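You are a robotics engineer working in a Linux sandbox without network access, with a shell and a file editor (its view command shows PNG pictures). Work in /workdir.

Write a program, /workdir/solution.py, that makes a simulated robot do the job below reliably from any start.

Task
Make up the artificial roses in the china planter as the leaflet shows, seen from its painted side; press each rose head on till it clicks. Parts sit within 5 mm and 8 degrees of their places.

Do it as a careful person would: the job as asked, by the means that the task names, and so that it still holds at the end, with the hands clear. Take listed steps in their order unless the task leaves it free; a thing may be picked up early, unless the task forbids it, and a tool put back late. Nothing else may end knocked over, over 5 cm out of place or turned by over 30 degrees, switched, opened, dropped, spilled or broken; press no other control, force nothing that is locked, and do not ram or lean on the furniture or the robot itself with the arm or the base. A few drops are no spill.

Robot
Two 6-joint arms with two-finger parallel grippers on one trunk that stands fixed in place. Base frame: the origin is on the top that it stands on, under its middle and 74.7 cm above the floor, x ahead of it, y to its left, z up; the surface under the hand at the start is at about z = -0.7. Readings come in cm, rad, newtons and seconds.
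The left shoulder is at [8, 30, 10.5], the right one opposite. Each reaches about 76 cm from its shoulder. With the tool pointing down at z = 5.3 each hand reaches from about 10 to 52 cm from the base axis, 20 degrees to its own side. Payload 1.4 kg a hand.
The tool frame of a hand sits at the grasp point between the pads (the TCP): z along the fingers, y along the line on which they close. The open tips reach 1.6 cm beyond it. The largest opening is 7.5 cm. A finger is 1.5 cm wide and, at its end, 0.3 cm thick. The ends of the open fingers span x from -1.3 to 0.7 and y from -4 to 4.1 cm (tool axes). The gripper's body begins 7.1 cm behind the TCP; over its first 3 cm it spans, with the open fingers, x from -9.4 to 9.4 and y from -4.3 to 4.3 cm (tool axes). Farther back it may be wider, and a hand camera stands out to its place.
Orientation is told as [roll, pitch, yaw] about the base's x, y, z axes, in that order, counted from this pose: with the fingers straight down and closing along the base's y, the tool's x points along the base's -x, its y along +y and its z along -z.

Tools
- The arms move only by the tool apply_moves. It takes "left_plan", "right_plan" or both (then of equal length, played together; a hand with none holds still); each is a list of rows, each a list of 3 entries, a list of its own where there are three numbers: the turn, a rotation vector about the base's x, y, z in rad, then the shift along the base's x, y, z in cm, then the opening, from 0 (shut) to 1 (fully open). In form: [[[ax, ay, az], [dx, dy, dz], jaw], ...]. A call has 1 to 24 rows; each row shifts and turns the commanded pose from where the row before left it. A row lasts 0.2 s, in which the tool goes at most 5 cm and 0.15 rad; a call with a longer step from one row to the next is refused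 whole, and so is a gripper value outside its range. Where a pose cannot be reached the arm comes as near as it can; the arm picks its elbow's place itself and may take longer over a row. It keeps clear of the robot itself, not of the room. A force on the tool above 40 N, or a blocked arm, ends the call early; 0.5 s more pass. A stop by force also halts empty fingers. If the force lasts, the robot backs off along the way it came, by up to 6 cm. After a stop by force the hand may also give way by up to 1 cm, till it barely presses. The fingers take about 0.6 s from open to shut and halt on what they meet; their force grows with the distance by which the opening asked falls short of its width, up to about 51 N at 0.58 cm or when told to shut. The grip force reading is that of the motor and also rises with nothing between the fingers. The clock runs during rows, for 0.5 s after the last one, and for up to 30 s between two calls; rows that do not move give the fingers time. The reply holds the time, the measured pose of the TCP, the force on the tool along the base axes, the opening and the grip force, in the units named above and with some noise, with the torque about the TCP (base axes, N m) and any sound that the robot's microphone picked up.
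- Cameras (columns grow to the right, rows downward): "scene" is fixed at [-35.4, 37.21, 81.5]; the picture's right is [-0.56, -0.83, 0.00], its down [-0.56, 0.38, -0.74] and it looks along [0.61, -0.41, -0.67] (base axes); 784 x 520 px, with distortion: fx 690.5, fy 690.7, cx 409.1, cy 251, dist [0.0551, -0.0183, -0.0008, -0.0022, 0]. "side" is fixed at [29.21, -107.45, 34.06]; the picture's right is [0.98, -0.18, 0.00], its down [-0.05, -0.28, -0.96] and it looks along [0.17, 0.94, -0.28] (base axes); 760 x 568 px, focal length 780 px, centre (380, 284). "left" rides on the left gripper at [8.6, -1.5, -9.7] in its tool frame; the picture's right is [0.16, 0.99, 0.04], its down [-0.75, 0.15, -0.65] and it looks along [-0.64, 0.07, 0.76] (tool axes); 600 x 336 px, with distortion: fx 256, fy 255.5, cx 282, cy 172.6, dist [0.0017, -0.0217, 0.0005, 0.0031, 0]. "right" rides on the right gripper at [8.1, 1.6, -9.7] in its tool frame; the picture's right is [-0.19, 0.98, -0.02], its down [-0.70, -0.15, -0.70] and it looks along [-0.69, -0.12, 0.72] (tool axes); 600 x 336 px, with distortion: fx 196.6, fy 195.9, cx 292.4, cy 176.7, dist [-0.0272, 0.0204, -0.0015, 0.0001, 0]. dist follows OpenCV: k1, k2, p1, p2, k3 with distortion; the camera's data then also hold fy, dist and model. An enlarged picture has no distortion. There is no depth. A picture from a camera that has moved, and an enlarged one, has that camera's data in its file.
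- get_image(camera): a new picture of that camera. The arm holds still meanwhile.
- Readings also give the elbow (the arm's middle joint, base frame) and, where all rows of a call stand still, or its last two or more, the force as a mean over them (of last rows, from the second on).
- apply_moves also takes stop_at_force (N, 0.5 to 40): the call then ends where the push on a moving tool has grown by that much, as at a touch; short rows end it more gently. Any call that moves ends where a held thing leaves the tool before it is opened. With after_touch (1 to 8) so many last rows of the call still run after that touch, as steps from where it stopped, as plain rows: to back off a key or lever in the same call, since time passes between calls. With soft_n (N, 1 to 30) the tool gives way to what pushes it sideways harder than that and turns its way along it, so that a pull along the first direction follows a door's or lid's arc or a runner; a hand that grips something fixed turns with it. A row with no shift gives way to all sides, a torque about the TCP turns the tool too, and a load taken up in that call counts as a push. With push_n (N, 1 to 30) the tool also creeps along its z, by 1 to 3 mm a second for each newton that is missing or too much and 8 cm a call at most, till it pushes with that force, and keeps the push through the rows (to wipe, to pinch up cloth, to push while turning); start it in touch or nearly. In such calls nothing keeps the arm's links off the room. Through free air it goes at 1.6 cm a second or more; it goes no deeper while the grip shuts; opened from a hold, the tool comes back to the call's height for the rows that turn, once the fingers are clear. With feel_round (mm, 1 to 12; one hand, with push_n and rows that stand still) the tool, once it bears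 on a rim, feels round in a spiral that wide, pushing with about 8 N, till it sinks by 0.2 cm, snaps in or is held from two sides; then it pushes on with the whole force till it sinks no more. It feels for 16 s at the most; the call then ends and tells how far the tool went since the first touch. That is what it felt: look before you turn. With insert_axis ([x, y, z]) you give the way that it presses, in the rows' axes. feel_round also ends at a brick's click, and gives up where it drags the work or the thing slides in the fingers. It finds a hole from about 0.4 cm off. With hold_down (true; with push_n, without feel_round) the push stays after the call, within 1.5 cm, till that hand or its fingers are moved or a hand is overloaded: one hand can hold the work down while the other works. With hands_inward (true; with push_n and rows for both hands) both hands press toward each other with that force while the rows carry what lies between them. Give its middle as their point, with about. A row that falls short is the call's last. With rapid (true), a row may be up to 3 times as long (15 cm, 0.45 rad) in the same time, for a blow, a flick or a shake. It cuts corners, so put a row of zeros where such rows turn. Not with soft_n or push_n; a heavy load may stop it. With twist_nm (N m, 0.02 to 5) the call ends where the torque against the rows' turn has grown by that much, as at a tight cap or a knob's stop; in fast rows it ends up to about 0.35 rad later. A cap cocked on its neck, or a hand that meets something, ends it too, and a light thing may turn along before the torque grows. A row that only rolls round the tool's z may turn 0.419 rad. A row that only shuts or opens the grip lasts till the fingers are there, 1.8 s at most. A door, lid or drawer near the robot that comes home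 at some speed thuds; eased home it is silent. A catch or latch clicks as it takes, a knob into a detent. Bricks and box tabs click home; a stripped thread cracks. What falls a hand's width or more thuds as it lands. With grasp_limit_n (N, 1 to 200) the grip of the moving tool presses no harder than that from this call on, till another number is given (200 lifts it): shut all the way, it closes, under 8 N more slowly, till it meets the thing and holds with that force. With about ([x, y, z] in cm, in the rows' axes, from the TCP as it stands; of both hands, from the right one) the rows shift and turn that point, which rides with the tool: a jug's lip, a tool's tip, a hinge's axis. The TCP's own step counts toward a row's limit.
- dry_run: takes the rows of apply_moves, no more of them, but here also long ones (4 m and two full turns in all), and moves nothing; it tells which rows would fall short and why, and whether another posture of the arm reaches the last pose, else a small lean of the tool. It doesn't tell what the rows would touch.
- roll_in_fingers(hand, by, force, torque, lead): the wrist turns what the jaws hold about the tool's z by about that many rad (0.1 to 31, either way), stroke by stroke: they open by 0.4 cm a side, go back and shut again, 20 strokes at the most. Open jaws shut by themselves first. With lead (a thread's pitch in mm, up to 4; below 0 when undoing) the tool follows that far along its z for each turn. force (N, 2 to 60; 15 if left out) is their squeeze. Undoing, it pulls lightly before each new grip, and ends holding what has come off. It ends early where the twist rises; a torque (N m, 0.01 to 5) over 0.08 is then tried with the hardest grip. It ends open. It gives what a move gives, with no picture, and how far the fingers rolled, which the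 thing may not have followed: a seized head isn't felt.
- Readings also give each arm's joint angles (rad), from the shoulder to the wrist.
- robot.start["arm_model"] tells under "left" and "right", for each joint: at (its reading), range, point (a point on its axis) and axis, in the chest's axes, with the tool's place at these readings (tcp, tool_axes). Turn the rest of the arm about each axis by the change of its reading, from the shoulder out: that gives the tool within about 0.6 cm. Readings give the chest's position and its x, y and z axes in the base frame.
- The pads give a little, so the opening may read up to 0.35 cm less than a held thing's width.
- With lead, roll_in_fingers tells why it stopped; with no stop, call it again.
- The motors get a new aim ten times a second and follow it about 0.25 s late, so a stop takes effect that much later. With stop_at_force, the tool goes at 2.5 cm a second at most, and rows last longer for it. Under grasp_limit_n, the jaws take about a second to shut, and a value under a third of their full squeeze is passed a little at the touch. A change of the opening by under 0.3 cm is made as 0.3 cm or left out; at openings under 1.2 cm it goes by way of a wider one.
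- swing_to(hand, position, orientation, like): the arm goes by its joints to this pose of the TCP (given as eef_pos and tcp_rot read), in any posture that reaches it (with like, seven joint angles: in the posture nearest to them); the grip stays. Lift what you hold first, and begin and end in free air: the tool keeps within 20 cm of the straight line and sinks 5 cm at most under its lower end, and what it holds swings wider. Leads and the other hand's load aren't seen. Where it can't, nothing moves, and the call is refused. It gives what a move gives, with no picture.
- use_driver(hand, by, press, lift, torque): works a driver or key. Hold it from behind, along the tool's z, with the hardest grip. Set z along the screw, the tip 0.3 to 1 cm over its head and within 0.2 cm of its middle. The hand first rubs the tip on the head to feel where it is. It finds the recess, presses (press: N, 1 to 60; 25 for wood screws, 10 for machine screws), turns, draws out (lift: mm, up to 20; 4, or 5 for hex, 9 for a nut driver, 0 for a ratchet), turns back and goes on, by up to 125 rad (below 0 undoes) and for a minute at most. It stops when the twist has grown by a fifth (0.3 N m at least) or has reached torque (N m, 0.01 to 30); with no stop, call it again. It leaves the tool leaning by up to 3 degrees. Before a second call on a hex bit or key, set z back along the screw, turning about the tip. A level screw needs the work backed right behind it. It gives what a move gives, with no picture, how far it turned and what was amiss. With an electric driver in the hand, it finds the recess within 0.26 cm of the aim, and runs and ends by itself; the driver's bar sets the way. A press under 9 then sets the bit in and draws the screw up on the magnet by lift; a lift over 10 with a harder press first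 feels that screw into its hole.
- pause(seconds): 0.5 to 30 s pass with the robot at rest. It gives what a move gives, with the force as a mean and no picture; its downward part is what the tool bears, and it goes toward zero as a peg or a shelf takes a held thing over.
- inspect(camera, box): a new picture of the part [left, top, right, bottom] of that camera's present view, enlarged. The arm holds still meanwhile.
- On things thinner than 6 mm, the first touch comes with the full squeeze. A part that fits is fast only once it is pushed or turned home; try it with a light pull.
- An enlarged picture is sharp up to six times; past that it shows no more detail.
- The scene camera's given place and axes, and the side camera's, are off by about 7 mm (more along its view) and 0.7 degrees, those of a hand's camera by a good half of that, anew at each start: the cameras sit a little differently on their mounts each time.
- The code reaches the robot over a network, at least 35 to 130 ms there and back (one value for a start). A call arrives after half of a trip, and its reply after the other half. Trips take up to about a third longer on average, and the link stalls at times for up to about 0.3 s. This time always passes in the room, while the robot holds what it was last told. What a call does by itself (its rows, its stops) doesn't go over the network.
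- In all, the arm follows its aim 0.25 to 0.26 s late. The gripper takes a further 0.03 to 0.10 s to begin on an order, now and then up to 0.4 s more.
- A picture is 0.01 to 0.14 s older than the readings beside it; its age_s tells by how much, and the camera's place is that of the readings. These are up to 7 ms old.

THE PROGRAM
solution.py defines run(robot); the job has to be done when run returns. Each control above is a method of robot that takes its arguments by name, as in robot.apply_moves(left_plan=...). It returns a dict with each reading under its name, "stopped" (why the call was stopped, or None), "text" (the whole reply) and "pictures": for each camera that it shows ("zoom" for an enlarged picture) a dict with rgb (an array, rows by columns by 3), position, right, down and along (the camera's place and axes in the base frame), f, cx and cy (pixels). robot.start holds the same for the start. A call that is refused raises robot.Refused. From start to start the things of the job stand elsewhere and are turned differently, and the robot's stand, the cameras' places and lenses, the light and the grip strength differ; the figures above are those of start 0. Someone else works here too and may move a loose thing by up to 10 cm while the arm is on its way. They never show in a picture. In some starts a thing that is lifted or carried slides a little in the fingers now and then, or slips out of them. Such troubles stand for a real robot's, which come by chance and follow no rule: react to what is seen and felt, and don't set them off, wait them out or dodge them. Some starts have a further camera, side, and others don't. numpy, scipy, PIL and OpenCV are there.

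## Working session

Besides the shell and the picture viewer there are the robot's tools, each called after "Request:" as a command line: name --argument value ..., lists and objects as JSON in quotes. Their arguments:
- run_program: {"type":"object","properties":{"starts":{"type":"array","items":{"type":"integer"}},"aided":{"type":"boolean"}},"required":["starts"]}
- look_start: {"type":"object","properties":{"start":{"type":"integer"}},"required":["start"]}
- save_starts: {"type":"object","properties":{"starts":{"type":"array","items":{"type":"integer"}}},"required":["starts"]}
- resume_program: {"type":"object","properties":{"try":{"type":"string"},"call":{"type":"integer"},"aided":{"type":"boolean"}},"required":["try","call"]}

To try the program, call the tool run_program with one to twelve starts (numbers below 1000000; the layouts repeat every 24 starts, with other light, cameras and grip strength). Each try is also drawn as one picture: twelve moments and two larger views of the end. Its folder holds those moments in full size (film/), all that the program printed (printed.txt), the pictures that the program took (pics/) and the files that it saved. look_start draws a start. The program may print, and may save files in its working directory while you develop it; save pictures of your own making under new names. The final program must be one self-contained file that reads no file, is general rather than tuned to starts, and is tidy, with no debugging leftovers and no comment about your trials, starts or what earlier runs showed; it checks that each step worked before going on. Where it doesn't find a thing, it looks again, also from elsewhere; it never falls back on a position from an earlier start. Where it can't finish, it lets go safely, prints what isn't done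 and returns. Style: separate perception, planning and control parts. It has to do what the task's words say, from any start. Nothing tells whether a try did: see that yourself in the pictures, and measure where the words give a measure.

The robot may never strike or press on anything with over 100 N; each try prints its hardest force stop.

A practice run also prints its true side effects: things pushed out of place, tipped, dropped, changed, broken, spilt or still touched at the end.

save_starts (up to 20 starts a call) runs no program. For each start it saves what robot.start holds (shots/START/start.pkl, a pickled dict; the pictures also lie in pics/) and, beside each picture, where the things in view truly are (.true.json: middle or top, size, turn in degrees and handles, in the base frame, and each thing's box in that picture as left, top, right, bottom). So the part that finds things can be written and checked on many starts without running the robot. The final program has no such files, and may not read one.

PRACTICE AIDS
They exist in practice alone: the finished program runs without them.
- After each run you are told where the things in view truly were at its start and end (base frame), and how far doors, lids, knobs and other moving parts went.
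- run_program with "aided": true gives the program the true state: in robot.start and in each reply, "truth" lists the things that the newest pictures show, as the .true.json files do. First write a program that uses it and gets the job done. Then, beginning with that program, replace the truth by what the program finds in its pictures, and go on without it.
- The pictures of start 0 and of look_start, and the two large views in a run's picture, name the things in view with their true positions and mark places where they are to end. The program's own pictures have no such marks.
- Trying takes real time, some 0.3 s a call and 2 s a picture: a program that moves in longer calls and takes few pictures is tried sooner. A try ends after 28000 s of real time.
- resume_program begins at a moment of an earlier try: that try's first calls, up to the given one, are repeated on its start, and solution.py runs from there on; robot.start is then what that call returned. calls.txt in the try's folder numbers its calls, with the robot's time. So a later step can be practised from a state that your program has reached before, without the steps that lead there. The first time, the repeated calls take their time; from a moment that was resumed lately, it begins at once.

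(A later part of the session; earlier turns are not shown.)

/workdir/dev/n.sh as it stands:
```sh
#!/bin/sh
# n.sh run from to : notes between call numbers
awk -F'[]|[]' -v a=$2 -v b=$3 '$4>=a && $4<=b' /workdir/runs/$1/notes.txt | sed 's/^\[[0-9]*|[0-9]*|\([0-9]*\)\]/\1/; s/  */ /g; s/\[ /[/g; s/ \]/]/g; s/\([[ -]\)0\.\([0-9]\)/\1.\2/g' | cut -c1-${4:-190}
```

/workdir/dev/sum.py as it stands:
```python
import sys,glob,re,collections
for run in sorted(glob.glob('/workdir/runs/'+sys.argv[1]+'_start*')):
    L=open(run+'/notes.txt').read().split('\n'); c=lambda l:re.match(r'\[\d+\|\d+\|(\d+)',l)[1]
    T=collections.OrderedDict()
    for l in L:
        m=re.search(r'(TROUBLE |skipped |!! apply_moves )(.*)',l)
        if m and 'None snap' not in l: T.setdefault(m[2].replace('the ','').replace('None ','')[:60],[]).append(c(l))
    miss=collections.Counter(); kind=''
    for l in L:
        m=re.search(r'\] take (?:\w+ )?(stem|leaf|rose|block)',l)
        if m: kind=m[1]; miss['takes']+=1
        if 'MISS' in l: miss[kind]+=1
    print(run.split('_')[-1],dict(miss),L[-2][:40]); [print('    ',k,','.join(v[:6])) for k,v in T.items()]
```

Request:
run_program --starts '[103,104,100,99,109,119,117,101,97,96,107,108]' --aided true

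```text
start 103: the program ran to its end; ended at 1576 s after 1012 calls; force stops 0; side effects: none; picture: runs/032_start103/film.png
truly, at the start (base frame, cm): china planter middle [39.2, 7.6, 2.7], turned -71.0 degrees; stem block middle [20.3, 23.4, 2.9], turned 87.0 degrees; short flower stem middle [40.6, 36.4, 6.2], turned -90.0 degrees; medium flower stem middle [40.5, 23.9, 7.8], turned -90.0 degrees; leaf pair middle [55.6, 42.2, 0.8], turned 152.0 degrees; long flower stem middle [40.3, 40.4, 9.5], turned -90.0 degrees; leaf pair middle [29.9, 49.7, 0.8], turned -36.0 degrees; medium flower stem middle [40.6, 32.3, 7.8], turned -90.0 degrees; leaf pair middle [53.3, 30.3, 0.8], turned -104.0 degrees; short flower stem middle [40.6, 28.2, 6.2], turned -90.0 degrees; blue rose head middle [17.4, -21.1, 1.6], turned 87.0 degrees; yellow rose head middle [43.8, -21.5, 1.6], turned -128.0 degrees; white rose head middle [33.1, -46.3, 1.6], turned -34.0 degrees; red rose head middle [47.9, -37.0, 1.6], turned 173.0 degrees; pink rose head middle [17.3, -28.3, 1.6], turned -20.0 degrees; rose planter leaflet middle [60.7, 2.7, 12.8], turned -82.0 degrees
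truly, at the end (base frame, cm): china planter middle [39.2, 7.6, 2.7], turned -71.0 degrees; stem block middle [39.1, 7.7, 3.9], turned 109.0 degrees; short flower stem middle [42.3, -1.5, 6.6], turned -165.0 degrees; medium flower stem middle [37.4, 12.3, 8.2], turned -147.0 degrees; leaf pair middle [40.5, 2.9, 11.1], turned 108.0 degrees; long flower stem middle [39.0, 7.5, 9.9], turned -138.0 degrees; leaf pair middle [37.4, 12.4, 11.1], turned -72.0 degrees; medium flower stem middle [40.6, 2.9, 8.2], turned -146.0 degrees; leaf pair middle [39.0, 7.4, 14.3], turned -144.0 degrees; short flower stem middle [36.1, 16.8, 6.6], turned -104.0 degrees; blue rose head middle [36.1, 16.8, 13.0], turned 137.0 degrees; yellow rose head middle [37.2, 12.5, 16.3], turned -97.0 degrees; white rose head middle [39.0, 7.2, 19.6], turned -110.0 degrees; red rose head middle [40.4, 2.7, 16.3], turned -111.0 degrees; pink rose head middle [42.3, -1.5, 13.0], turned 71.0 degrees

start 104: the program ran to its end; ended at 1964 s after 1350 calls; force stops 0; side effects: none; picture: runs/032_start104/film.png
truly, at the start (base frame, cm): china planter middle [29.3, 5.0, 1.8], turned -118.0 degrees; stem block middle [23.8, 22.6, 2.0], turned 59.0 degrees; short flower stem middle [53.3, 29.7, 5.1], turned -121.0 degrees; medium flower stem middle [49.3, 23.1, 6.7], turned -121.0 degrees; leaf pair middle [36.6, 25.2, 0.0], turned 177.0 degrees; long flower stem middle [57.1, 36.5, 8.3], turned -121.0 degrees; leaf pair middle [69.6, 32.9, 0.0], turned 169.0 degrees; medium flower stem middle [55.4, 33.0, 6.7], turned -121.0 degrees; leaf pair middle [27.1, 48.2, 0.0], turned 177.0 degrees; short flower stem middle [51.3, 26.4, 5.1], turned -121.0 degrees; yellow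 rose head middle [18.7, -21.2, 1.7], turned 91.0 degrees; red rose head middle [44.6, 5.9, 0.7], turned -32.0 degrees; white rose head middle [35.2, -7.5, 0.7], turned 11.0 degrees; pink rose head middle [41.9, -24.5, 0.7], turned 113.0 degrees; blue rose head middle [-0.5, -10.9, 0.7], turned 116.0 degrees; rose planter leaflet middle [59.8, -2.0, 13.1], turned -123.0 degrees
truly, at the end (base frame, cm): china planter middle [29.3, 5.1, 1.8], turned -118.0 degrees; stem block middle [29.4, 5.1, 2.9], turned 62.0 degrees; short flower stem middle [25.0, -3.1, 5.5], turned -148.0 degrees; medium flower stem middle [31.7, 9.3, 7.1], turned 137.0 degrees; leaf pair middle [27.2, 1.0, 9.8], turned -117.0 degrees; long flower stem middle [29.5, 4.9, 8.6], turned -150.0 degrees; leaf pair middle [29.5, 4.8, 12.9], turned 54.0 degrees; medium flower stem middle [27.2, 1.0, 7.1], turned -143.0 degrees; leaf pair middle [31.7, 9.4, 9.8], turned 84.0 degrees; short flower stem middle [33.7, 13.3, 5.5], turned -134.0 degrees; yellow rose head middle [33.7, 13.3, 11.7], turned 78.0 degrees; red rose head middle [21.8, 18.3, 0.7], turned 84.0 degrees; white rose head middle [35.2, -7.5, 0.7], turned 11.0 degrees; pink rose head middle [41.9, -24.5, 0.7], turned 113.0 degrees; blue rose head middle [25.0, -3.1, 11.7], turned 107.0 degrees
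The roses are not made up: the red rose would not stay in its place
Not done: the red rose is not in its place
Not done: the pink rose is not in its place
Not done: the white rose is not in its place

start 100: the program ran to its end; ended at 1542 s after 1151 calls; force stops 0; side effects: none; picture: runs/032_start100/film.png
truly, at the start (base frame, cm): china planter middle [30.8, 10.6, 2.0], turned -79.0 degrees; stem block middle [21.6, 4.6, 2.2], turned 95.0 degrees; short flower stem middle [31.7, 30.6, 5.5], turned -78.0 degrees; medium flower stem middle [29.1, 42.5, 7.1], turned -78.0 degrees; leaf pair middle [-1.1, 8.7, 0.1], turned -66.0 degrees; long flower stem middle [28.0, 46.4, 8.7], turned -78.0 degrees; leaf pair middle [15.3, 53.8, 0.1], turned 152.0 degrees; medium flower stem middle [30.8, 34.6, 7.1], turned -78.0 degrees; leaf pair middle [21.0, 41.6, 0.1], turned 122.0 degrees; short flower stem middle [30.0, 38.5, 5.5], turned -78.0 degrees; yellow rose head middle [43.1, -2.5, 0.9], turned -171.0 degrees; blue rose head middle [20.9, -34.2, 0.9], turned 159.0 degrees; red rose head middle [40.1, 18.4, 0.9], turned 102.0 degrees; white rose head middle [18.2, -23.1, 0.9], turned -131.0 degrees; pink rose head middle [37.4, -16.2, 1.9], turned -169.0 degrees
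truly, at the end (base frame, cm): china planter middle [30.8, 10.6, 2.0], turned -79.0 degrees; stem block middle [30.9, 10.5, 3.2], turned 101.0 degrees; short flower stem middle [29.2, 20.0, 5.9], turned -107.0 degrees; medium flower stem middle [30.0, 15.3, 7.5], turned -169.0 degrees; leaf pair middle [30.8, 10.1, 13.6], turned 100.0 degrees; long flower stem middle [30.8, 10.3, 9.1], turned -124.0 degrees; leaf pair middle [30.0, 15.3, 10.3], turned 98.0 degrees; medium flower stem middle [31.6, 5.8, 7.5], turned -155.0 degrees; leaf pair middle [31.5, 5.8, 10.3], turned -81.0 degrees; short flower stem middle [32.7, 1.2, 5.9], turned -154.0 degrees; yellow rose head middle [29.1, 20.0, 12.2], turned 137.0 degrees; blue rose head middle [30.0, 15.3, 15.5], turned -64.0 degrees; red rose head middle [30.7, 10.1, 18.8], turned -32.0 degrees; white rose head middle [31.4, 5.7, 15.5], turned -123.0 degrees; pink rose head middle [32.6, 1.2, 12.2], turned 114.0 degrees

start 99: the program ran to its end; ended at 1296 s after 835 calls; force stops 0; side effects: none; picture: runs/032_start99/film.png
truly, at the start (base frame, cm): china planter middle [40.7, -20.7, 2.5], turned -82.0 degrees; stem block middle [26.8, -23.5, 2.7], turned 82.0 degrees; short flower stem middle [37.9, 15.5, 6.3], turned -77.0 degrees; medium flower stem middle [39.8, 6.7, 8.1], turned -77.0 degrees; leaf pair middle [18.9, -6.4, 0.4], turned -80.0 degrees; long flower stem middle [36.6, 19.8, 9.9], turned -77.0 degrees; leaf pair middle [21.5, 25.2, 0.4], turned -69.0 degrees; medium flower stem middle [40.8, 2.4, 8.1], turned -77.0 degrees; leaf pair middle [49.7, -10.3, 0.4], turned -153.0 degrees; short flower stem middle [38.8, 11.1, 6.3], turned -77.0 degrees; blue rose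 head middle [48.3, -40.1, 2.3], turned -7.0 degrees; pink rose head middle [23.3, -41.8, 1.2], turned -22.0 degrees; red rose head middle [31.0, -66.0, 1.2], turned 122.0 degrees; yellow rose head middle [65.9, -42.6, 1.2], turned 86.0 degrees; white rose head middle [27.1, -53.4, 1.2], turned 47.0 degrees
truly, at the end (base frame, cm): china planter middle [40.7, -20.7, 2.5], turned -82.0 degrees; stem block middle [40.7, -20.6, 3.7], turned 98.0 degrees; short flower stem middle [39.2, -10.1, 6.7], turned -112.0 degrees; medium flower stem middle [40.0, -15.3, 8.5], turned -84.0 degrees; leaf pair middle [40.0, -15.3, 11.7], turned -85.0 degrees; long flower stem middle [40.9, -20.8, 10.3], turned -127.0 degrees; leaf pair middle [41.5, -25.7, 11.7], turned -82.0 degrees; medium flower stem middle [41.5, -25.8, 8.5], turned -97.0 degrees; leaf pair middle [41.0, -20.8, 15.3], turned -82.0 degrees; short flower stem middle [42.1, -31.2, 6.7], turned -112.0 degrees; blue rose head middle [39.2, -10.1, 13.8], turned 9.0 degrees; pink rose head middle [40.0, -15.3, 17.4], turned 48.0 degrees; red rose head middle [41.2, -21.0, 21.0], turned -91.0 degrees; yellow rose head middle [41.7, -25.5, 17.4], turned 110.0 degrees; white rose head middle [42.1, -31.2, 13.8], turned 85.0 degrees

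start 109: the program ran to its end; ended at 1355 s after 899 calls; force stops 0; side effects: none; picture: runs/032_start109/film.png
truly, at the start (base frame, cm): china planter middle [34.7, 10.6, 2.7], turned -42.0 degrees; stem block middle [12.4, 5.9, 2.9], turned 108.0 degrees; short flower stem middle [34.1, 31.6, 6.6], turned -76.0 degrees; medium flower stem middle [30.9, 44.6, 8.4], turned -76.0 degrees; leaf pair middle [31.7, 57.7, 0.7], turned -18.0 degrees; long flower stem middle [29.5, 48.5, 10.2], turned -75.0 degrees; leaf pair middle [37.6, 35.0, 0.6], turned -168.0 degrees; medium flower stem middle [33.0, 35.9, 8.4], turned -76.0 degrees; leaf pair middle [18.3, 40.7, 1.7], turned 28.0 degrees; short flower stem middle [32.0, 40.3, 6.6], turned -76.0 degrees; blue rose head middle [55.5, -8.0, 1.5], turned 158.0 degrees; yellow rose head middle [42.3, -40.0, 1.5], turned 80.0 degrees; white rose head middle [36.3, -14.0, 2.5], turned -89.0 degrees; red rose head middle [23.3, -21.8, 1.5], turned -98.0 degrees; pink rose head middle [52.4, -32.0, 1.5], turned 68.0 degrees
truly, at the end (base frame, cm): china planter middle [34.7, 10.6, 2.7], turned -42.0 degrees; stem block middle [34.8, 10.7, 4.0], turned 138.0 degrees; short flower stem middle [42.8, 3.4, 7.0], turned -103.0 degrees; medium flower stem middle [38.8, 7.1, 8.8], turned -146.0 degrees; leaf pair middle [34.8, 10.3, 15.6], turned 139.0 degrees; long flower stem middle [34.8, 10.5, 10.7], turned -128.0 degrees; leaf pair middle [31.1, 14.3, 12.0], turned 139.0 degrees; medium flower stem middle [30.9, 14.3, 8.8], turned -131.0 degrees; leaf pair middle [38.8, 7.1, 12.0], turned 137.0 degrees; short flower stem middle [26.9, 17.9, 7.0], turned -132.0 degrees; blue rose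 head middle [27.0, 18.0, 14.2], turned 166.0 degrees; yellow rose head middle [31.2, 14.3, 17.8], turned 89.0 degrees; white rose head middle [34.8, 10.2, 21.5], turned -67.0 degrees; red rose head middle [38.9, 7.1, 17.8], turned -50.0 degrees; pink rose head middle [42.8, 3.4, 14.2], turned 101.0 degrees

start 119: the program ran to its end; ended at 2370 s after 1693 calls; force stops 0; side effects: none; picture: runs/032_start119/film.png
truly, at the start (base frame, cm): china planter middle [34.9, 5.3, 2.1], turned -98.0 degrees; stem block middle [15.1, 13.8, 2.3], turned 89.0 degrees; short flower stem middle [40.2, 39.3, 5.5], turned -87.0 degrees; medium flower stem middle [40.9, 27.5, 7.1], turned -87.0 degrees; leaf pair middle [25.3, 45.1, 0.3], turned 35.0 degrees; long flower stem middle [39.7, 43.2, 8.7], turned -87.0 degrees; leaf pair middle [23.7, 28.1, 0.3], turned -175.0 degrees; medium flower stem middle [40.4, 35.4, 7.1], turned -87.0 degrees; leaf pair middle [45.2, -1.1, 0.2], turned -168.0 degrees; short flower stem middle [40.7, 31.4, 5.5], turned -87.0 degrees; blue rose head middle [26.6, -32.0, 1.0], turned 179.0 degrees; pink rose head middle [25.9, 6.3, 1.0], turned 74.0 degrees; red rose head middle [42.3, -24.9, 1.9], turned 42.0 degrees; white rose head middle [23.0, -12.5, 1.0], turned -62.0 degrees; yellow rose head middle [39.5, -41.2, 1.0], turned -97.0 degrees; rose planter leaflet middle [63.4, 17.3, 12.7], turned -84.0 degrees
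truly, at the end (base frame, cm): china planter middle [34.9, 5.3, 2.1], turned -98.0 degrees; stem block middle [35.0, 5.4, 3.2], turned 82.0 degrees; short flower stem middle [33.6, -3.9, 5.8], turned 156.0 degrees; medium flower stem middle [35.6, 10.0, 7.4], turned -113.0 degrees; leaf pair middle [34.3, 0.7, 10.2], turned -97.0 degrees; long flower stem middle [34.9, 5.5, 9.0], turned -110.0 degrees; leaf pair middle [34.9, 5.4, 13.4], turned -40.0 degrees; medium flower stem middle [34.3, 0.7, 7.4], turned -110.0 degrees; leaf pair middle [35.5, 10.0, 10.2], turned -94.0 degrees; short flower stem middle [36.2, 14.7, 5.8], turned -136.0 degrees; blue rose head middle [26.6, -32.0, 1.0], turned 179.0 degrees; pink rose head middle [25.9, 6.3, 1.0], turned 74.0 degrees; red rose head middle [42.3, -24.9, 1.9], turned 42.0 degrees; white rose head middle [23.0, -12.5, 1.0], turned -62.0 degrees; yellow rose head middle [39.5, -41.2, 1.0], turned -97.0 degrees
The roses are not made up: the leaf was not found
Not done: the leaf is not in its place
Not done: the blue rose is not in its place
Not done: the yellow rose is not in its place
Not done: the pink rose is not in its place
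Not done: the white rose is not in its place
Not done: the red rose is not in its place

start 117: the program ran to its end; ended at 1199 s after 836 calls; force stops 0; side effects: none; picture: runs/032_start117/film.png
truly, at the start (base frame, cm): china planter middle [37.1, -8.6, 2.5], turned -99.0 degrees; stem block middle [20.7, -16.9, 2.7], turned -100.0 degrees; short flower stem middle [47.7, 26.5, 6.2], turned -97.0 degrees; medium flower stem middle [46.2, 13.5, 8.0], turned -97.0 degrees; leaf pair middle [46.0, 39.7, 0.4], turned -106.0 degrees; long flower stem middle [47.9, 30.9, 9.8], turned -97.0 degrees; leaf pair middle [58.2, 21.7, 0.4], turned 69.0 degrees; medium flower stem middle [47.2, 22.0, 8.0], turned -97.0 degrees; leaf pair middle [17.6, 23.6, 0.4], turned -5.0 degrees; short flower stem middle [46.7, 17.8, 6.2], turned -97.0 degrees; blue rose head middle [21.3, -36.5, 1.3], turned 91.0 degrees; pink rose head middle [38.5, -55.2, 1.3], turned -3.0 degrees; red rose head middle [13.1, -48.8, 1.3], turned -105.0 degrees; white rose head middle [44.9, -28.6, 1.2], turned -13.0 degrees; yellow rose head middle [47.6, -17.9, 1.3], turned 51.0 degrees; rose planter leaflet middle [64.2, -13.8, 12.3], turned -92.0 degrees
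truly, at the end (base frame, cm): china planter middle [37.1, -8.6, 2.5], turned -99.0 degrees; stem block middle [37.1, -8.5, 3.7], turned -99.0 degrees; short flower stem middle [38.7, 1.8, 6.7], turned -128.0 degrees; medium flower stem middle [37.8, -3.5, 8.4], turned 173.0 degrees; leaf pair middle [37.8, -3.6, 11.5], turned -98.0 degrees; long flower stem middle [37.0, -8.4, 10.2], turned -136.0 degrees; leaf pair middle [37.0, -8.3, 15.0], turned -101.0 degrees; medium flower stem middle [36.4, -13.6, 8.4], turned -127.0 degrees; leaf pair middle [36.5, -13.6, 11.5], turned -97.0 degrees; short flower stem middle [35.5, -18.8, 6.7], turned -114.0 degrees; blue rose head middle [38.7, 1.8, 13.6], turned -161.0 degrees; pink rose head middle [37.8, -3.7, 17.1], turned 109.0 degrees; red rose head middle [36.9, -8.1, 20.7], turned 49.0 degrees; white rose head middle [36.4, -13.6, 17.1], turned -5.0 degrees; yellow rose head middle [35.5, -18.8, 13.6], turned 131.0 degrees

start 101: the program ran to its end; ended at 1169 s after 815 calls; force stops 0; side effects: none; picture: runs/032_start101/film.png
truly, at the start (base frame, cm): china planter middle [37.8, -24.8, 2.0], turned -93.0 degrees; stem block middle [17.5, -21.3, 2.2], turned -86.0 degrees; short flower stem middle [41.7, 12.5, 5.5], turned -90.0 degrees; medium flower stem middle [41.8, 0.4, 7.1], turned -90.0 degrees; leaf pair middle [35.0, 7.4, 0.1], turned 166.0 degrees; long flower stem middle [41.4, 16.6, 8.8], turned -90.0 degrees; leaf pair middle [25.3, -6.2, 0.1], turned -101.0 degrees; medium flower stem middle [41.7, 8.3, 7.1], turned -90.0 degrees; leaf pair middle [18.5, 3.2, 0.1], turned 104.0 degrees; short flower stem middle [41.8, 4.4, 5.5], turned -90.0 degrees; yellow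 rose head middle [9.7, -52.1, 0.9], turned -131.0 degrees; white rose head middle [55.7, -62.5, 0.9], turned 150.0 degrees; blue rose head middle [51.6, -52.2, 0.9], turned 117.0 degrees; red rose head middle [29.5, -67.0, 0.9], turned -169.0 degrees; pink rose head middle [47.0, -30.3, 0.9], turned 33.0 degrees; rose planter leaflet middle [63.3, -20.7, 13.5], turned -92.0 degrees
truly, at the end (base frame, cm): china planter middle [37.8, -24.8, 2.0], turned -93.0 degrees; stem block middle [37.7, -24.7, 3.2], turned -94.0 degrees; short flower stem middle [38.3, -15.1, 5.9], turned -124.0 degrees; medium flower stem middle [38.0, -19.8, 7.5], turned -138.0 degrees; leaf pair middle [38.0, -19.8, 10.3], turned 86.0 degrees; long flower stem middle [37.7, -24.7, 9.1], turned -139.0 degrees; leaf pair middle [37.3, -29.5, 10.3], turned -93.0 degrees; medium flower stem middle [37.4, -29.5, 7.5], turned -124.0 degrees; leaf pair middle [37.7, -24.7, 13.6], turned 85.0 degrees; short flower stem middle [37.2, -34.3, 5.9], turned -134.0 degrees; yellow rose head middle [38.3, -15.1, 12.3], turned 32.0 degrees; white rose head middle [38.0, -19.8, 15.6], turned -123.0 degrees; blue rose head middle [37.7, -24.7, 18.8], turned 143.0 degrees; red rose head middle [37.4, -29.5, 15.6], turned -95.0 degrees; pink rose head middle [37.2, -34.3, 12.3], turned 75.0 degrees

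start 97: the program ran to its end; ended at 3256 s after 3399 calls; force stops 0; side effects: none; picture: runs/032_start97/film.png
truly, at the start (base frame, cm): china planter middle [40.8, -10.1, 2.9], turned 99.0 degrees; stem block middle [22.2, -16.3, 3.1], turned -89.0 degrees; short flower stem middle [45.5, 20.7, 6.6], turned -92.0 degrees; medium flower stem middle [45.1, 7.9, 8.3], turned -92.0 degrees; leaf pair middle [28.5, 31.4, 0.9], turned 156.0 degrees; long flower stem middle [45.3, 25.0, 10.0], turned -92.0 degrees; leaf pair middle [24.2, 0.5, 0.9], turned 91.0 degrees; medium flower stem middle [45.3, 16.5, 8.3], turned -92.0 degrees; leaf pair middle [12.5, 0.8, 0.9], turned -179.0 degrees; short flower stem middle [45.2, 12.2, 6.6], turned -92.0 degrees; yellow rose head middle [12.1, -42.8, 1.7], turned -178.0 degrees; white rose head middle [36.1, -30.8, 1.7], turned -56.0 degrees; blue rose head middle [18.9, -35.2, 1.7], turned 160.0 degrees; red rose head middle [50.5, -33.0, 1.7], turned 24.0 degrees; pink rose head middle [36.7, -43.0, 2.7], turned -128.0 degrees; rose planter leaflet middle [66.2, -18.4, 13.4], turned -92.0 degrees
truly, at the end (base frame, cm): china planter middle [40.8, -10.1, 2.9], turned 99.0 degrees; stem block middle [40.9, -10.1, 4.1], turned -81.0 degrees; short flower stem middle [39.1, -0.1, 7.0], turned -140.0 degrees; medium flower stem middle [41.7, -15.1, 8.7], turned -96.0 degrees; leaf pair middle [40.8, -10.2, 15.2], turned 99.0 degrees; long flower stem middle [40.8, -10.1, 10.4], turned -140.0 degrees; leaf pair middle [40.0, -5.1, 11.7], turned 99.0 degrees; medium flower stem middle [40.0, -5.1, 8.7], turned -156.0 degrees; leaf pair middle [41.7, -15.2, 11.7], turned 99.0 degrees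; short flower stem middle [42.5, -20.2, 7.0], turned -66.0 degrees; yellow rose head middle [22.9, -11.4, 1.7], turned 18.0 degrees; white rose head middle [36.1, -30.8, 1.7], turned -56.0 degrees; blue rose head middle [18.9, -35.2, 1.7], turned 160.0 degrees; red rose head middle [50.5, -33.0, 1.7], turned 24.0 degrees; pink rose head middle [36.7, -43.0, 2.7], turned -128.0 degrees
The roses are not made up: the yellow rose did not find the short stem
Not done: the yellow rose is not in its place
Not done: the pink rose is not in its place
Not done: the white rose is not in its place
Not done: the red rose is not in its place
Not done: the blue rose is not in its place

start 96: the program ran to its end; ended at 1193 s after 826 calls; force stops 0; side effects: none; picture: runs/032_start96/film.png
truly, at the start (base frame, cm): china planter middle [39.2, -20.8, 2.2], turned -81.0 degrees; stem block middle [23.0, -24.7, 2.4], turned -71.0 degrees; short flower stem middle [40.9, 13.1, 5.7], turned -80.0 degrees; medium flower stem middle [42.4, 5.0, 7.4], turned -80.0 degrees; leaf pair middle [50.2, 3.3, 0.2], turned -171.0 degrees; long flower stem middle [39.2, 21.3, 9.1], turned -80.0 degrees; leaf pair middle [14.9, 14.4, 0.2], turned 76.0 degrees; medium flower stem middle [40.2, 17.2, 7.4], turned -80.0 degrees; leaf pair middle [24.5, 30.1, 0.2], turned -115.0 degrees; short flower stem middle [41.6, 9.1, 5.7], turned -80.0 degrees; yellow rose head middle [50.1, -20.1, 1.0], turned 112.0 degrees; white rose head middle [63.2, -41.9, 1.0], turned 136.0 degrees; blue rose head middle [34.6, -36.6, 1.0], turned 9.0 degrees; red rose head middle [56.5, -33.3, 1.0], turned 170.0 degrees; pink rose head middle [31.6, -48.1, 1.0], turned -133.0 degrees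; rose planter leaflet middle [67.7, -8.5, 13.1], turned -79.0 degrees
truly, at the end (base frame, cm): china planter middle [39.2, -20.9, 2.2], turned -81.0 degrees; stem block middle [39.3, -20.7, 3.4], turned 99.0 degrees; short flower stem middle [37.7, -10.9, 6.1], turned -139.0 degrees; medium flower stem middle [40.0, -25.5, 7.8], turned -95.0 degrees; leaf pair middle [38.6, -15.7, 10.7], turned 101.0 degrees; long flower stem middle [39.2, -20.9, 9.5], turned -110.0 degrees; leaf pair middle [39.9, -25.4, 10.7], turned -80.0 degrees; medium flower stem middle [38.6, -15.7, 7.8], turned -96.0 degrees; leaf pair middle [39.1, -21.0, 14.1], turned 100.0 degrees; short flower stem middle [41.0, -30.5, 6.1], turned -96.0 degrees; yellow rose head middle [37.9, -10.8, 12.7], turned 135.0 degrees; white rose head middle [38.6, -15.5, 16.1], turned -130.0 degrees; blue rose head middle [39.0, -21.2, 19.4], turned 18.0 degrees; red rose head middle [39.7, -25.3, 16.1], turned 153.0 degrees; pink rose head middle [41.0, -30.5, 12.7], turned -110.0 degrees

start 107: the program ran to its end; ended at 1304 s after 871 calls; force stops 0; side effects: none; picture: runs/032_start107/film.png
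truly, at the start (base frame, cm): china planter middle [34.5, -10.6, 2.4], turned -94.0 degrees; stem block middle [18.5, -9.7, 2.6], turned -87.0 degrees; short flower stem middle [44.3, 25.0, 6.1], turned -96.0 degrees; medium flower stem middle [43.4, 16.3, 7.9], turned -96.0 degrees; leaf pair middle [26.8, 37.9, 0.4], turned 104.0 degrees; long flower stem middle [44.5, 29.3, 9.6], turned -96.0 degrees; leaf pair middle [28.8, 10.9, 0.4], turned 27.0 degrees; medium flower stem middle [42.9, 12.0, 7.9], turned -96.0 degrees; leaf pair middle [46.5, 2.7, 0.4], turned 167.0 degrees; short flower stem middle [43.9, 20.6, 6.1], turned -96.0 degrees; yellow rose head middle [15.9, -35.0, 1.2], turned 125.0 degrees; white rose head middle [45.7, -36.4, 1.2], turned -86.0 degrees; blue rose head middle [32.1, -38.9, 2.2], turned 144.0 degrees; red rose head middle [34.7, -30.3, 2.2], turned 80.0 degrees; pink rose head middle [25.7, -59.9, 1.2], turned 117.0 degrees; rose planter leaflet middle [62.5, -9.9, 12.7], turned -98.0 degrees
truly, at the end (base frame, cm): china planter middle [34.5, -10.6, 2.4], turned -94.0 degrees; stem block middle [34.4, -10.4, 3.6], turned -94.0 degrees; short flower stem middle [35.2, -0.1, 6.5], turned -124.0 degrees; medium flower stem middle [34.9, -5.3, 8.3], turned -139.0 degrees; leaf pair middle [34.2, -10.7, 14.9], turned -89.0 degrees; long flower stem middle [34.3, -10.6, 10.1], turned -140.0 degrees; leaf pair middle [34.9, -5.3, 11.3], turned 87.0 degrees; medium flower stem middle [33.9, -15.7, 8.3], turned -50.0 degrees; leaf pair middle [33.8, -15.8, 11.3], turned 85.0 degrees; short flower stem middle [33.7, -20.8, 6.5], turned -110.0 degrees; yellow rose head middle [35.2, -0.1, 13.4], turned -63.0 degrees; white rose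 head middle [34.9, -5.3, 17.0], turned -61.0 degrees; blue rose head middle [34.2, -10.9, 20.5], turned -131.0 degrees; red rose head middle [33.7, -15.9, 17.0], turned 59.0 degrees; pink rose head middle [33.7, -20.8, 13.4], turned -146.0 degrees

start 108: the program ran to its end; ended at 1711 s after 1233 calls; force stops 0; side effects: none; picture: runs/032_start108/film.png
truly, at the start (base frame, cm): china planter middle [49.4, 2.5, 2.4], turned 113.0 degrees; stem block middle [27.9, 0.6, 2.6], turned -77.0 degrees; short flower stem middle [38.3, 34.0, 5.9], turned -81.0 degrees; medium flower stem middle [40.2, 21.6, 7.6], turned -81.0 degrees; leaf pair middle [51.8, 38.1, 0.4], turned 45.0 degrees; long flower stem middle [37.3, 38.0, 9.3], turned -81.0 degrees; leaf pair middle [36.4, 11.9, 0.4], turned -16.0 degrees; medium flower stem middle [38.9, 29.8, 7.6], turned -81.0 degrees; leaf pair middle [18.3, 7.0, 0.4], turned -14.0 degrees; short flower stem middle [39.6, 25.7, 5.9], turned -81.0 degrees; yellow rose head middle [37.9, -21.9, 2.2], turned -40.0 degrees; blue rose head middle [35.4, -52.6, 1.2], turned -35.0 degrees; red rose head middle [14.0, -5.8, 1.2], turned 127.0 degrees; white rose head middle [37.0, -9.9, 1.2], turned -67.0 degrees; pink rose head middle [24.4, -31.3, 1.2], turned -123.0 degrees; rose planter leaflet middle [65.8, 10.9, 12.0], turned -80.0 degrees
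truly, at the end (base frame, cm): china planter middle [50.6, -3.5, 2.4], turned 113.0 degrees; stem block middle [50.5, -3.5, 3.5], turned -67.0 degrees; short flower stem middle [46.6, 5.6, 6.3], turned -143.0 degrees; medium flower stem middle [52.4, -8.1, 8.0], turned -83.0 degrees; leaf pair middle [50.4, -3.5, 14.3], turned -67.0 degrees; long flower stem middle [50.4, -3.5, 9.7], turned -142.0 degrees; leaf pair middle [52.3, -8.2, 10.9], turned -69.0 degrees; medium flower stem middle [48.6, 1.0, 8.0], turned -142.0 degrees; leaf pair middle [48.6, 1.1, 10.9], turned -69.0 degrees; short flower stem middle [54.5, -12.7, 6.3], turned -97.0 degrees; yellow rose head middle [54.5, -12.7, 12.9], turned -27.0 degrees; blue rose head middle [52.2, -8.2, 16.3], turned 46.0 degrees; red rose head middle [50.4, -3.5, 19.7], turned 45.0 degrees; white rose head middle [48.6, 1.0, 16.3], turned -46.0 degrees; pink rose head middle [46.6, 5.6, 12.9], turned -57.0 degrees
```

```bash
cd /workdir; python3 dev/sum.py 032 | cut -c1-230
```

```text
start100 {'takes': 18, 'leaf': 2, 'rose': 15} [1676|73|1151] END 1242 MB
     stopped in row 6 (left hand): held thing left tool; commande 628
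     pink rose slipped out of fingers 628
     pink rose did not find short stem 750
start101 {'takes': 15, 'stem': 1, 'leaf': 1} [1248|64|815] END 1077 MB
start103 {'takes': 22, 'stem': 1} [1690|82|1012] END 1829 MB
     no free way for left arm 65
     leaf is not where it was 461
     blue rose is not where it was 592
     a straight move of right arm is out of reach 791,826,864
     white rose cannot be placed as it is held 791,827,865
     white rose did not click 923,950
start104 {'takes': 19, 'stem': 1, 'leaf': 7, 'rose': 12} [2231|103|1350] END 1720 MB
     no free way for left arm 180
     no hand can get at leaf 547,551,559,563,572,576
     red rose did not find medium stem 956
     red rose did not click 1015,1071,1106,1163,1214,1273
start107 {'takes': 16, 'leaf': 4} [1432|106|871] END 1132 MB
     no hand can get at yellow rose 612,616
start108 {'takes': 20, 'stem': 3, 'leaf': 7, 'rose': 7} [1802|81|1233] END 1626 MB
     block stuck in planter 299,319
     block cannot be placed as it is held 353,354
     white rose is not where it was 1034
start109 {'takes': 19, 'leaf': 2, 'rose': 1} [1412|70|899] END 1052 MB
     yellow rose is not where it was 748
start117 {'takes': 16, 'rose': 2} [1286|66|836] END 1050 MB
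start119 {'takes': 10, 'leaf': 2} [2049|181|1693] END 592 MB
     stopped in row 1 (left hand): held thing left tool; commande 562
     leaf slipped out of fingers 562
     leaf was not found 730,890,1054,1210,1362,1523
start96 {'takes': 16, 'stem': 1, 'rose': 2} [1286|66|826] END 1148 MB
start97 {'takes': 17, 'stem': 1, 'leaf': 2, 'rose': 63} [3551|113|3399] END 1191 MB
     stopped in row 3 (left hand): held thing left tool; commande 235
     long stem slipped out of fingers 235
     leaf is not where it was 619
     yellow rose did not find short stem 1006,1282,1601,1879,2196,2472
start99 {'takes': 18, 'rose': 1} [1430|109|835] END 1148 MB
     short stem is not where it was 390,435
     fingers missed red rose 792
```

```bash
cd /workdir && python3 dev/events.py '032*' | cut -c5-170 | awk '{c[$1]++; if (c[$1]<=7) print}'
```

```text
start100 628 952.7 stopped in row 6 (left hand): the held thing left the tool; the commanded pose is now the  None
start103 459 706.9 leaf pair [55.6, 42.2, 0.8] 152.0 0 -> [47.7, 48.0, 0.8] 151.0 1 hand 39 5
start104 1107 1582.1 leaf pair [31.6, 9.7, 9.8] 61.0 5 -> [31.2, 9.0, 9.8] 59.0 2 hand 6 8
start108 201 331.3 china planter [49.4, 2.5, 2.4] 113.0 0 -> [49.2, -2.6, 2.4] 113.0 0 hand 63 13
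start108 324 546.5 white rose head [37.0, -9.9, 1.2] -67.0 0 -> [34.0, -7.8, 1.1] -72.0 45 hand 20 15
start109 746 1126.1 yellow rose head [42.3, -40.0, 1.5] 80.0 0 -> [38.7, -42.3, 1.5] 159.0 180 hand 44 5
start119 562 839.3 stopped in row 1 (left hand): the held thing left the tool; the commanded pose is now the  None
start119 889 1286.2 brass contact rail [41.5, -101.8, 1.2] -87.0 0 -> [37.1, -102.1, 1.2] -87.0 0 hand 40 31
start119 1142 1614.5 brass contact rail [37.1, -102.1, 1.2] -87.0 0 -> [41.5, -101.8, 1.2] -87.0 0 hand 67 45
start119 1451 2032.2 brass contact rail [41.5, -101.8, 1.2] -87.0 0 -> [37.1, -102.1, 1.2] -87.0 0 hand 69 34
start119 1453 2034.3 brass contact rail [37.1, -102.1, 1.2] -87.0 0 -> [41.5, -101.8, 1.2] -87.0 0 hand 34 39
start119 1688 2362.2 brass contact rail [41.5, -101.8, 1.2] -87.0 0 -> [37.1, -102.1, 1.2] -87.0 0 hand 68 34
start119 1690 2364.5 brass contact rail [37.1, -102.1, 1.2] -87.0 0 -> [41.5, -101.8, 1.2] -87.0 0 hand 34 39
start97 235 402.6 stopped in row 3 (left hand): the held thing left the tool; the commanded pose is now the  None
start97 617 915.1 leaf pair [22.3, -11.5, 0.9] 86.0 0 -> [27.6, -10.2, 0.9] 86.0 0 hand 49 5
```

```bash
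cd /workdir && dev/n.sh 032_start97 690 1010 200 | head -50
```

```text
692 enter [.05 -.02] -.3
693 enter [-.09 -.11] .44
694 MISS .28 .04 [-1. .3 .2]
697 joint 0 [.86 .74 .85 .88] [.63, .63] rel [-0. 0. .46] tilt [-0. -.01] [0. -0.] twist -.0 sd [.04 .07 .03] slip [0. -.01 0.] cross .99
699 enter [-.04 -.02] -.17
700 enter [-.07 -.11] .47
702 sink 1.27 1.42 .07 [3.2 1.7 1.8]
703 sink 2.12 2.13 .12 [2.3 1.5 .2]
704 sink 2.98 2.98 .05 [2. 1.1 1.1]
705 sink 3.83 3.89 .07 [3.5 .1 1.5]
706 sink 4.69 4.8 .1 [1.8 .7 .5]
707 sink 5.54 5.53 .06 [1.9 .5 .2]
709 joint 0 [.78 .71 0. .86] [.68, 1.0] rel [-.01 .03 -5.52] tilt [.01 -.02] [0. -0.] twist .0 sd [.23 .12 .21] slip [.01 .05 -.02] cross .99
709 straight .04 5.52 [1.9 .5 .2]
714 place leaf [1.59] [.77 .88] .85 [40.34 -10.17 14.65] [-0. -.01 1.]
714 check leaf offset .11 high .02 twist -.0 True
714 take yellow rose -2.55 right tilt .45 [-.21 .06 2.68] [11.78 -42.53 .16] None
718 place yellow rose [.77] .89 [11.81 -42.58 .25] [.04 -.04 1.]
718 confirm [-.07 -.04 -.06]
731 grip [.21 -.21 -.08] 3.7 [.1 -.2 1.4]
733 carry -1.07 [.33 .31 1.41 1.17 .36 .9]
737 joint 1 [.62 .75 .87 .91] [.97, .89] rel [.33 -.7 2.67] tilt [.03 -.07] [-0. 0.] twist .0 sd [.12 .12 .07] slip [-.06 .01 -.17] cross .77
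746 joint 0 [.71 .67 .93 .86] [.97, .94] rel [.03 -.41 .34] tilt [0. .03] [-0. -0.] twist .0 sd [.03 .05 .03] slip [.04 -.05 -0.] cross .75
754 joint 0 [.71 .62 .93 .76] [.96, .85] rel [.02 -.32 .35] tilt [-0. .04] [-0. -0.] twist .0 sd [.03 .06 .03] slip [0. -0. -.02] cross .74
762 joint 0 [.79 .62 .93 .81] [.97, .81] rel [-.04 -.33 .42] tilt [-.01 .06] [-0. -0.] twist .0 sd [.03 .05 .03] slip [.02 0. -.04] cross .75
771 joint 0 [.79 .7 .93 .89] [.67, .82] rel [.04 -.3 .44] tilt [-.01 .01] [-0. -.01] twist .0 sd [.03 .05 .03] slip [-0. .02 -.03] cross .76
775 enter [.05 -.27] -.32
776 MISS -.01 .27 [1.6 .9 4.2]
785 joint 0 [.82 .7 .91 .86] [.66, .8] rel [.05 -.36 .44] tilt [-.03 .02] [-0. -.01] twist .0 sd [.03 .05 .03] slip [0. 0. -0.] cross .76
793 joint 0 [.86 .74 .91 .89] [.58, .76] rel [.04 -.31 .44] tilt [-.03 .02] [-0. -.01] twist .0 sd [.03 .05 .03] slip [0. 0. -.02] cross .76
801 joint 0 [.86 .74 .91 .86] [.59, .75] rel [.02 -.32 .44] tilt [-.04 .03] [-0. -.01] twist .0 sd [.03 .05 .03] slip [.01 0. -.04] cross .76
810 joint 0 [.86 .74 .91 .92] [.84, .7] rel [.02 -.33 .47] tilt [.01 -.01] [-0. -.01] twist .0 sd [.03 .05 .03] slip [-0. 0. -.01] cross .76
814 enter [.07 -.31] -.21
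815 MISS .0 .33 [1.7 .6 1.4]
824 joint 0 [.86 .79 .91 .92] [.45, .68] rel [0. -.32 .33] tilt [0. -0.] [-0. -.01] twist .0 sd [.03 .05 .03] slip [-0. -0. .01] cross .76
832 joint 0 [.86 .74 .91 .92] [.8, .75] rel [.01 -.31 .49] tilt [0. -.01] [-0. -.01] twist .0 sd [.03 .05 .03] slip [0. -0. -.01] cross .76
840 joint 0 [.86 .74 .91 .92] [.82, .75] rel [.01 -.31 .49] tilt [0. -.01] [-0. -.01] twist .0 sd [.03 .05 .03] slip [0. 0. -0.] cross .76
848 joint 0 [.89 .68 .91 .92] [.66, .71] rel [-0. -.3 .51] tilt [0. -.01] [-0. -.01] twist .0 sd [.03 .05 .03] slip [-0. 0. .01] cross .76
852 enter [0. -.3] -.22
853 MISS .01 .29 [.5 -.4 4.3]
862 joint 0 [.89 .74 .91 .92] [.6, .73] rel [.02 -.28 .36] tilt [.01 -.01] [-0. -.01] twist .0 sd [.03 .05 .03] slip [0. 0. -0.] cross .76
870 joint 0 [.89 .79 .91 .92] [.58, .69] rel [.01 -.28 .35] tilt [.01 -.01] [-0. -.01] twist .0 sd [.03 .05 .03] slip [0. 0. -0.] cross .76
878 joint 0 [.89 .74 .91 .92] [.56, .74] rel [0. -.28 .39] tilt [.01 -.01] [-0. -.01] twist .0 sd [.03 .05 .03] slip [-0. -0. 0.] cross .76
886 joint 0 [.89 .74 .91 .92] [.58, .76] rel [-.01 -.24 .39] tilt [.01 -.01] [-0. -.01] twist .0 sd [.03 .05 .03] slip [0. 0. -.02] cross .76
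890 enter [.01 -.22] -.21
891 MISS -.0 .44 [-.2 .5 2.9]
900 joint 0 [.86 .74 .91 .91] [.57, .65] rel [0. -.23 .31] tilt [.01 0.] [-0. -.01] twist .0 sd [.03 .05 .03] slip [-0. -0. .01] cross .76
908 joint 0 [.89 .79 .91 .92] [.67, .65] rel [.01 -.23 .5] tilt [.01 -0.] [-0. -.01] twist .0 sd [.03 .05 .03] slip [-0. 0. -.01] cross .76
916 joint 0 [.89 .74 .91 .9] [.66, .62] rel [.02 -.23 .5] tilt [.01 -.01] [-0. -.01] twist .0 sd [.03 .05 .03] slip [0. -0. -0.] cross .76
924 joint 0 [.89 .74 .91 .92] [.6, .61] rel [.02 -.22 .5] tilt [.01 -.01] [-0. -.01] twist .0 sd [.03 .05 .03] slip [0. 0. 0.] cross .76
```

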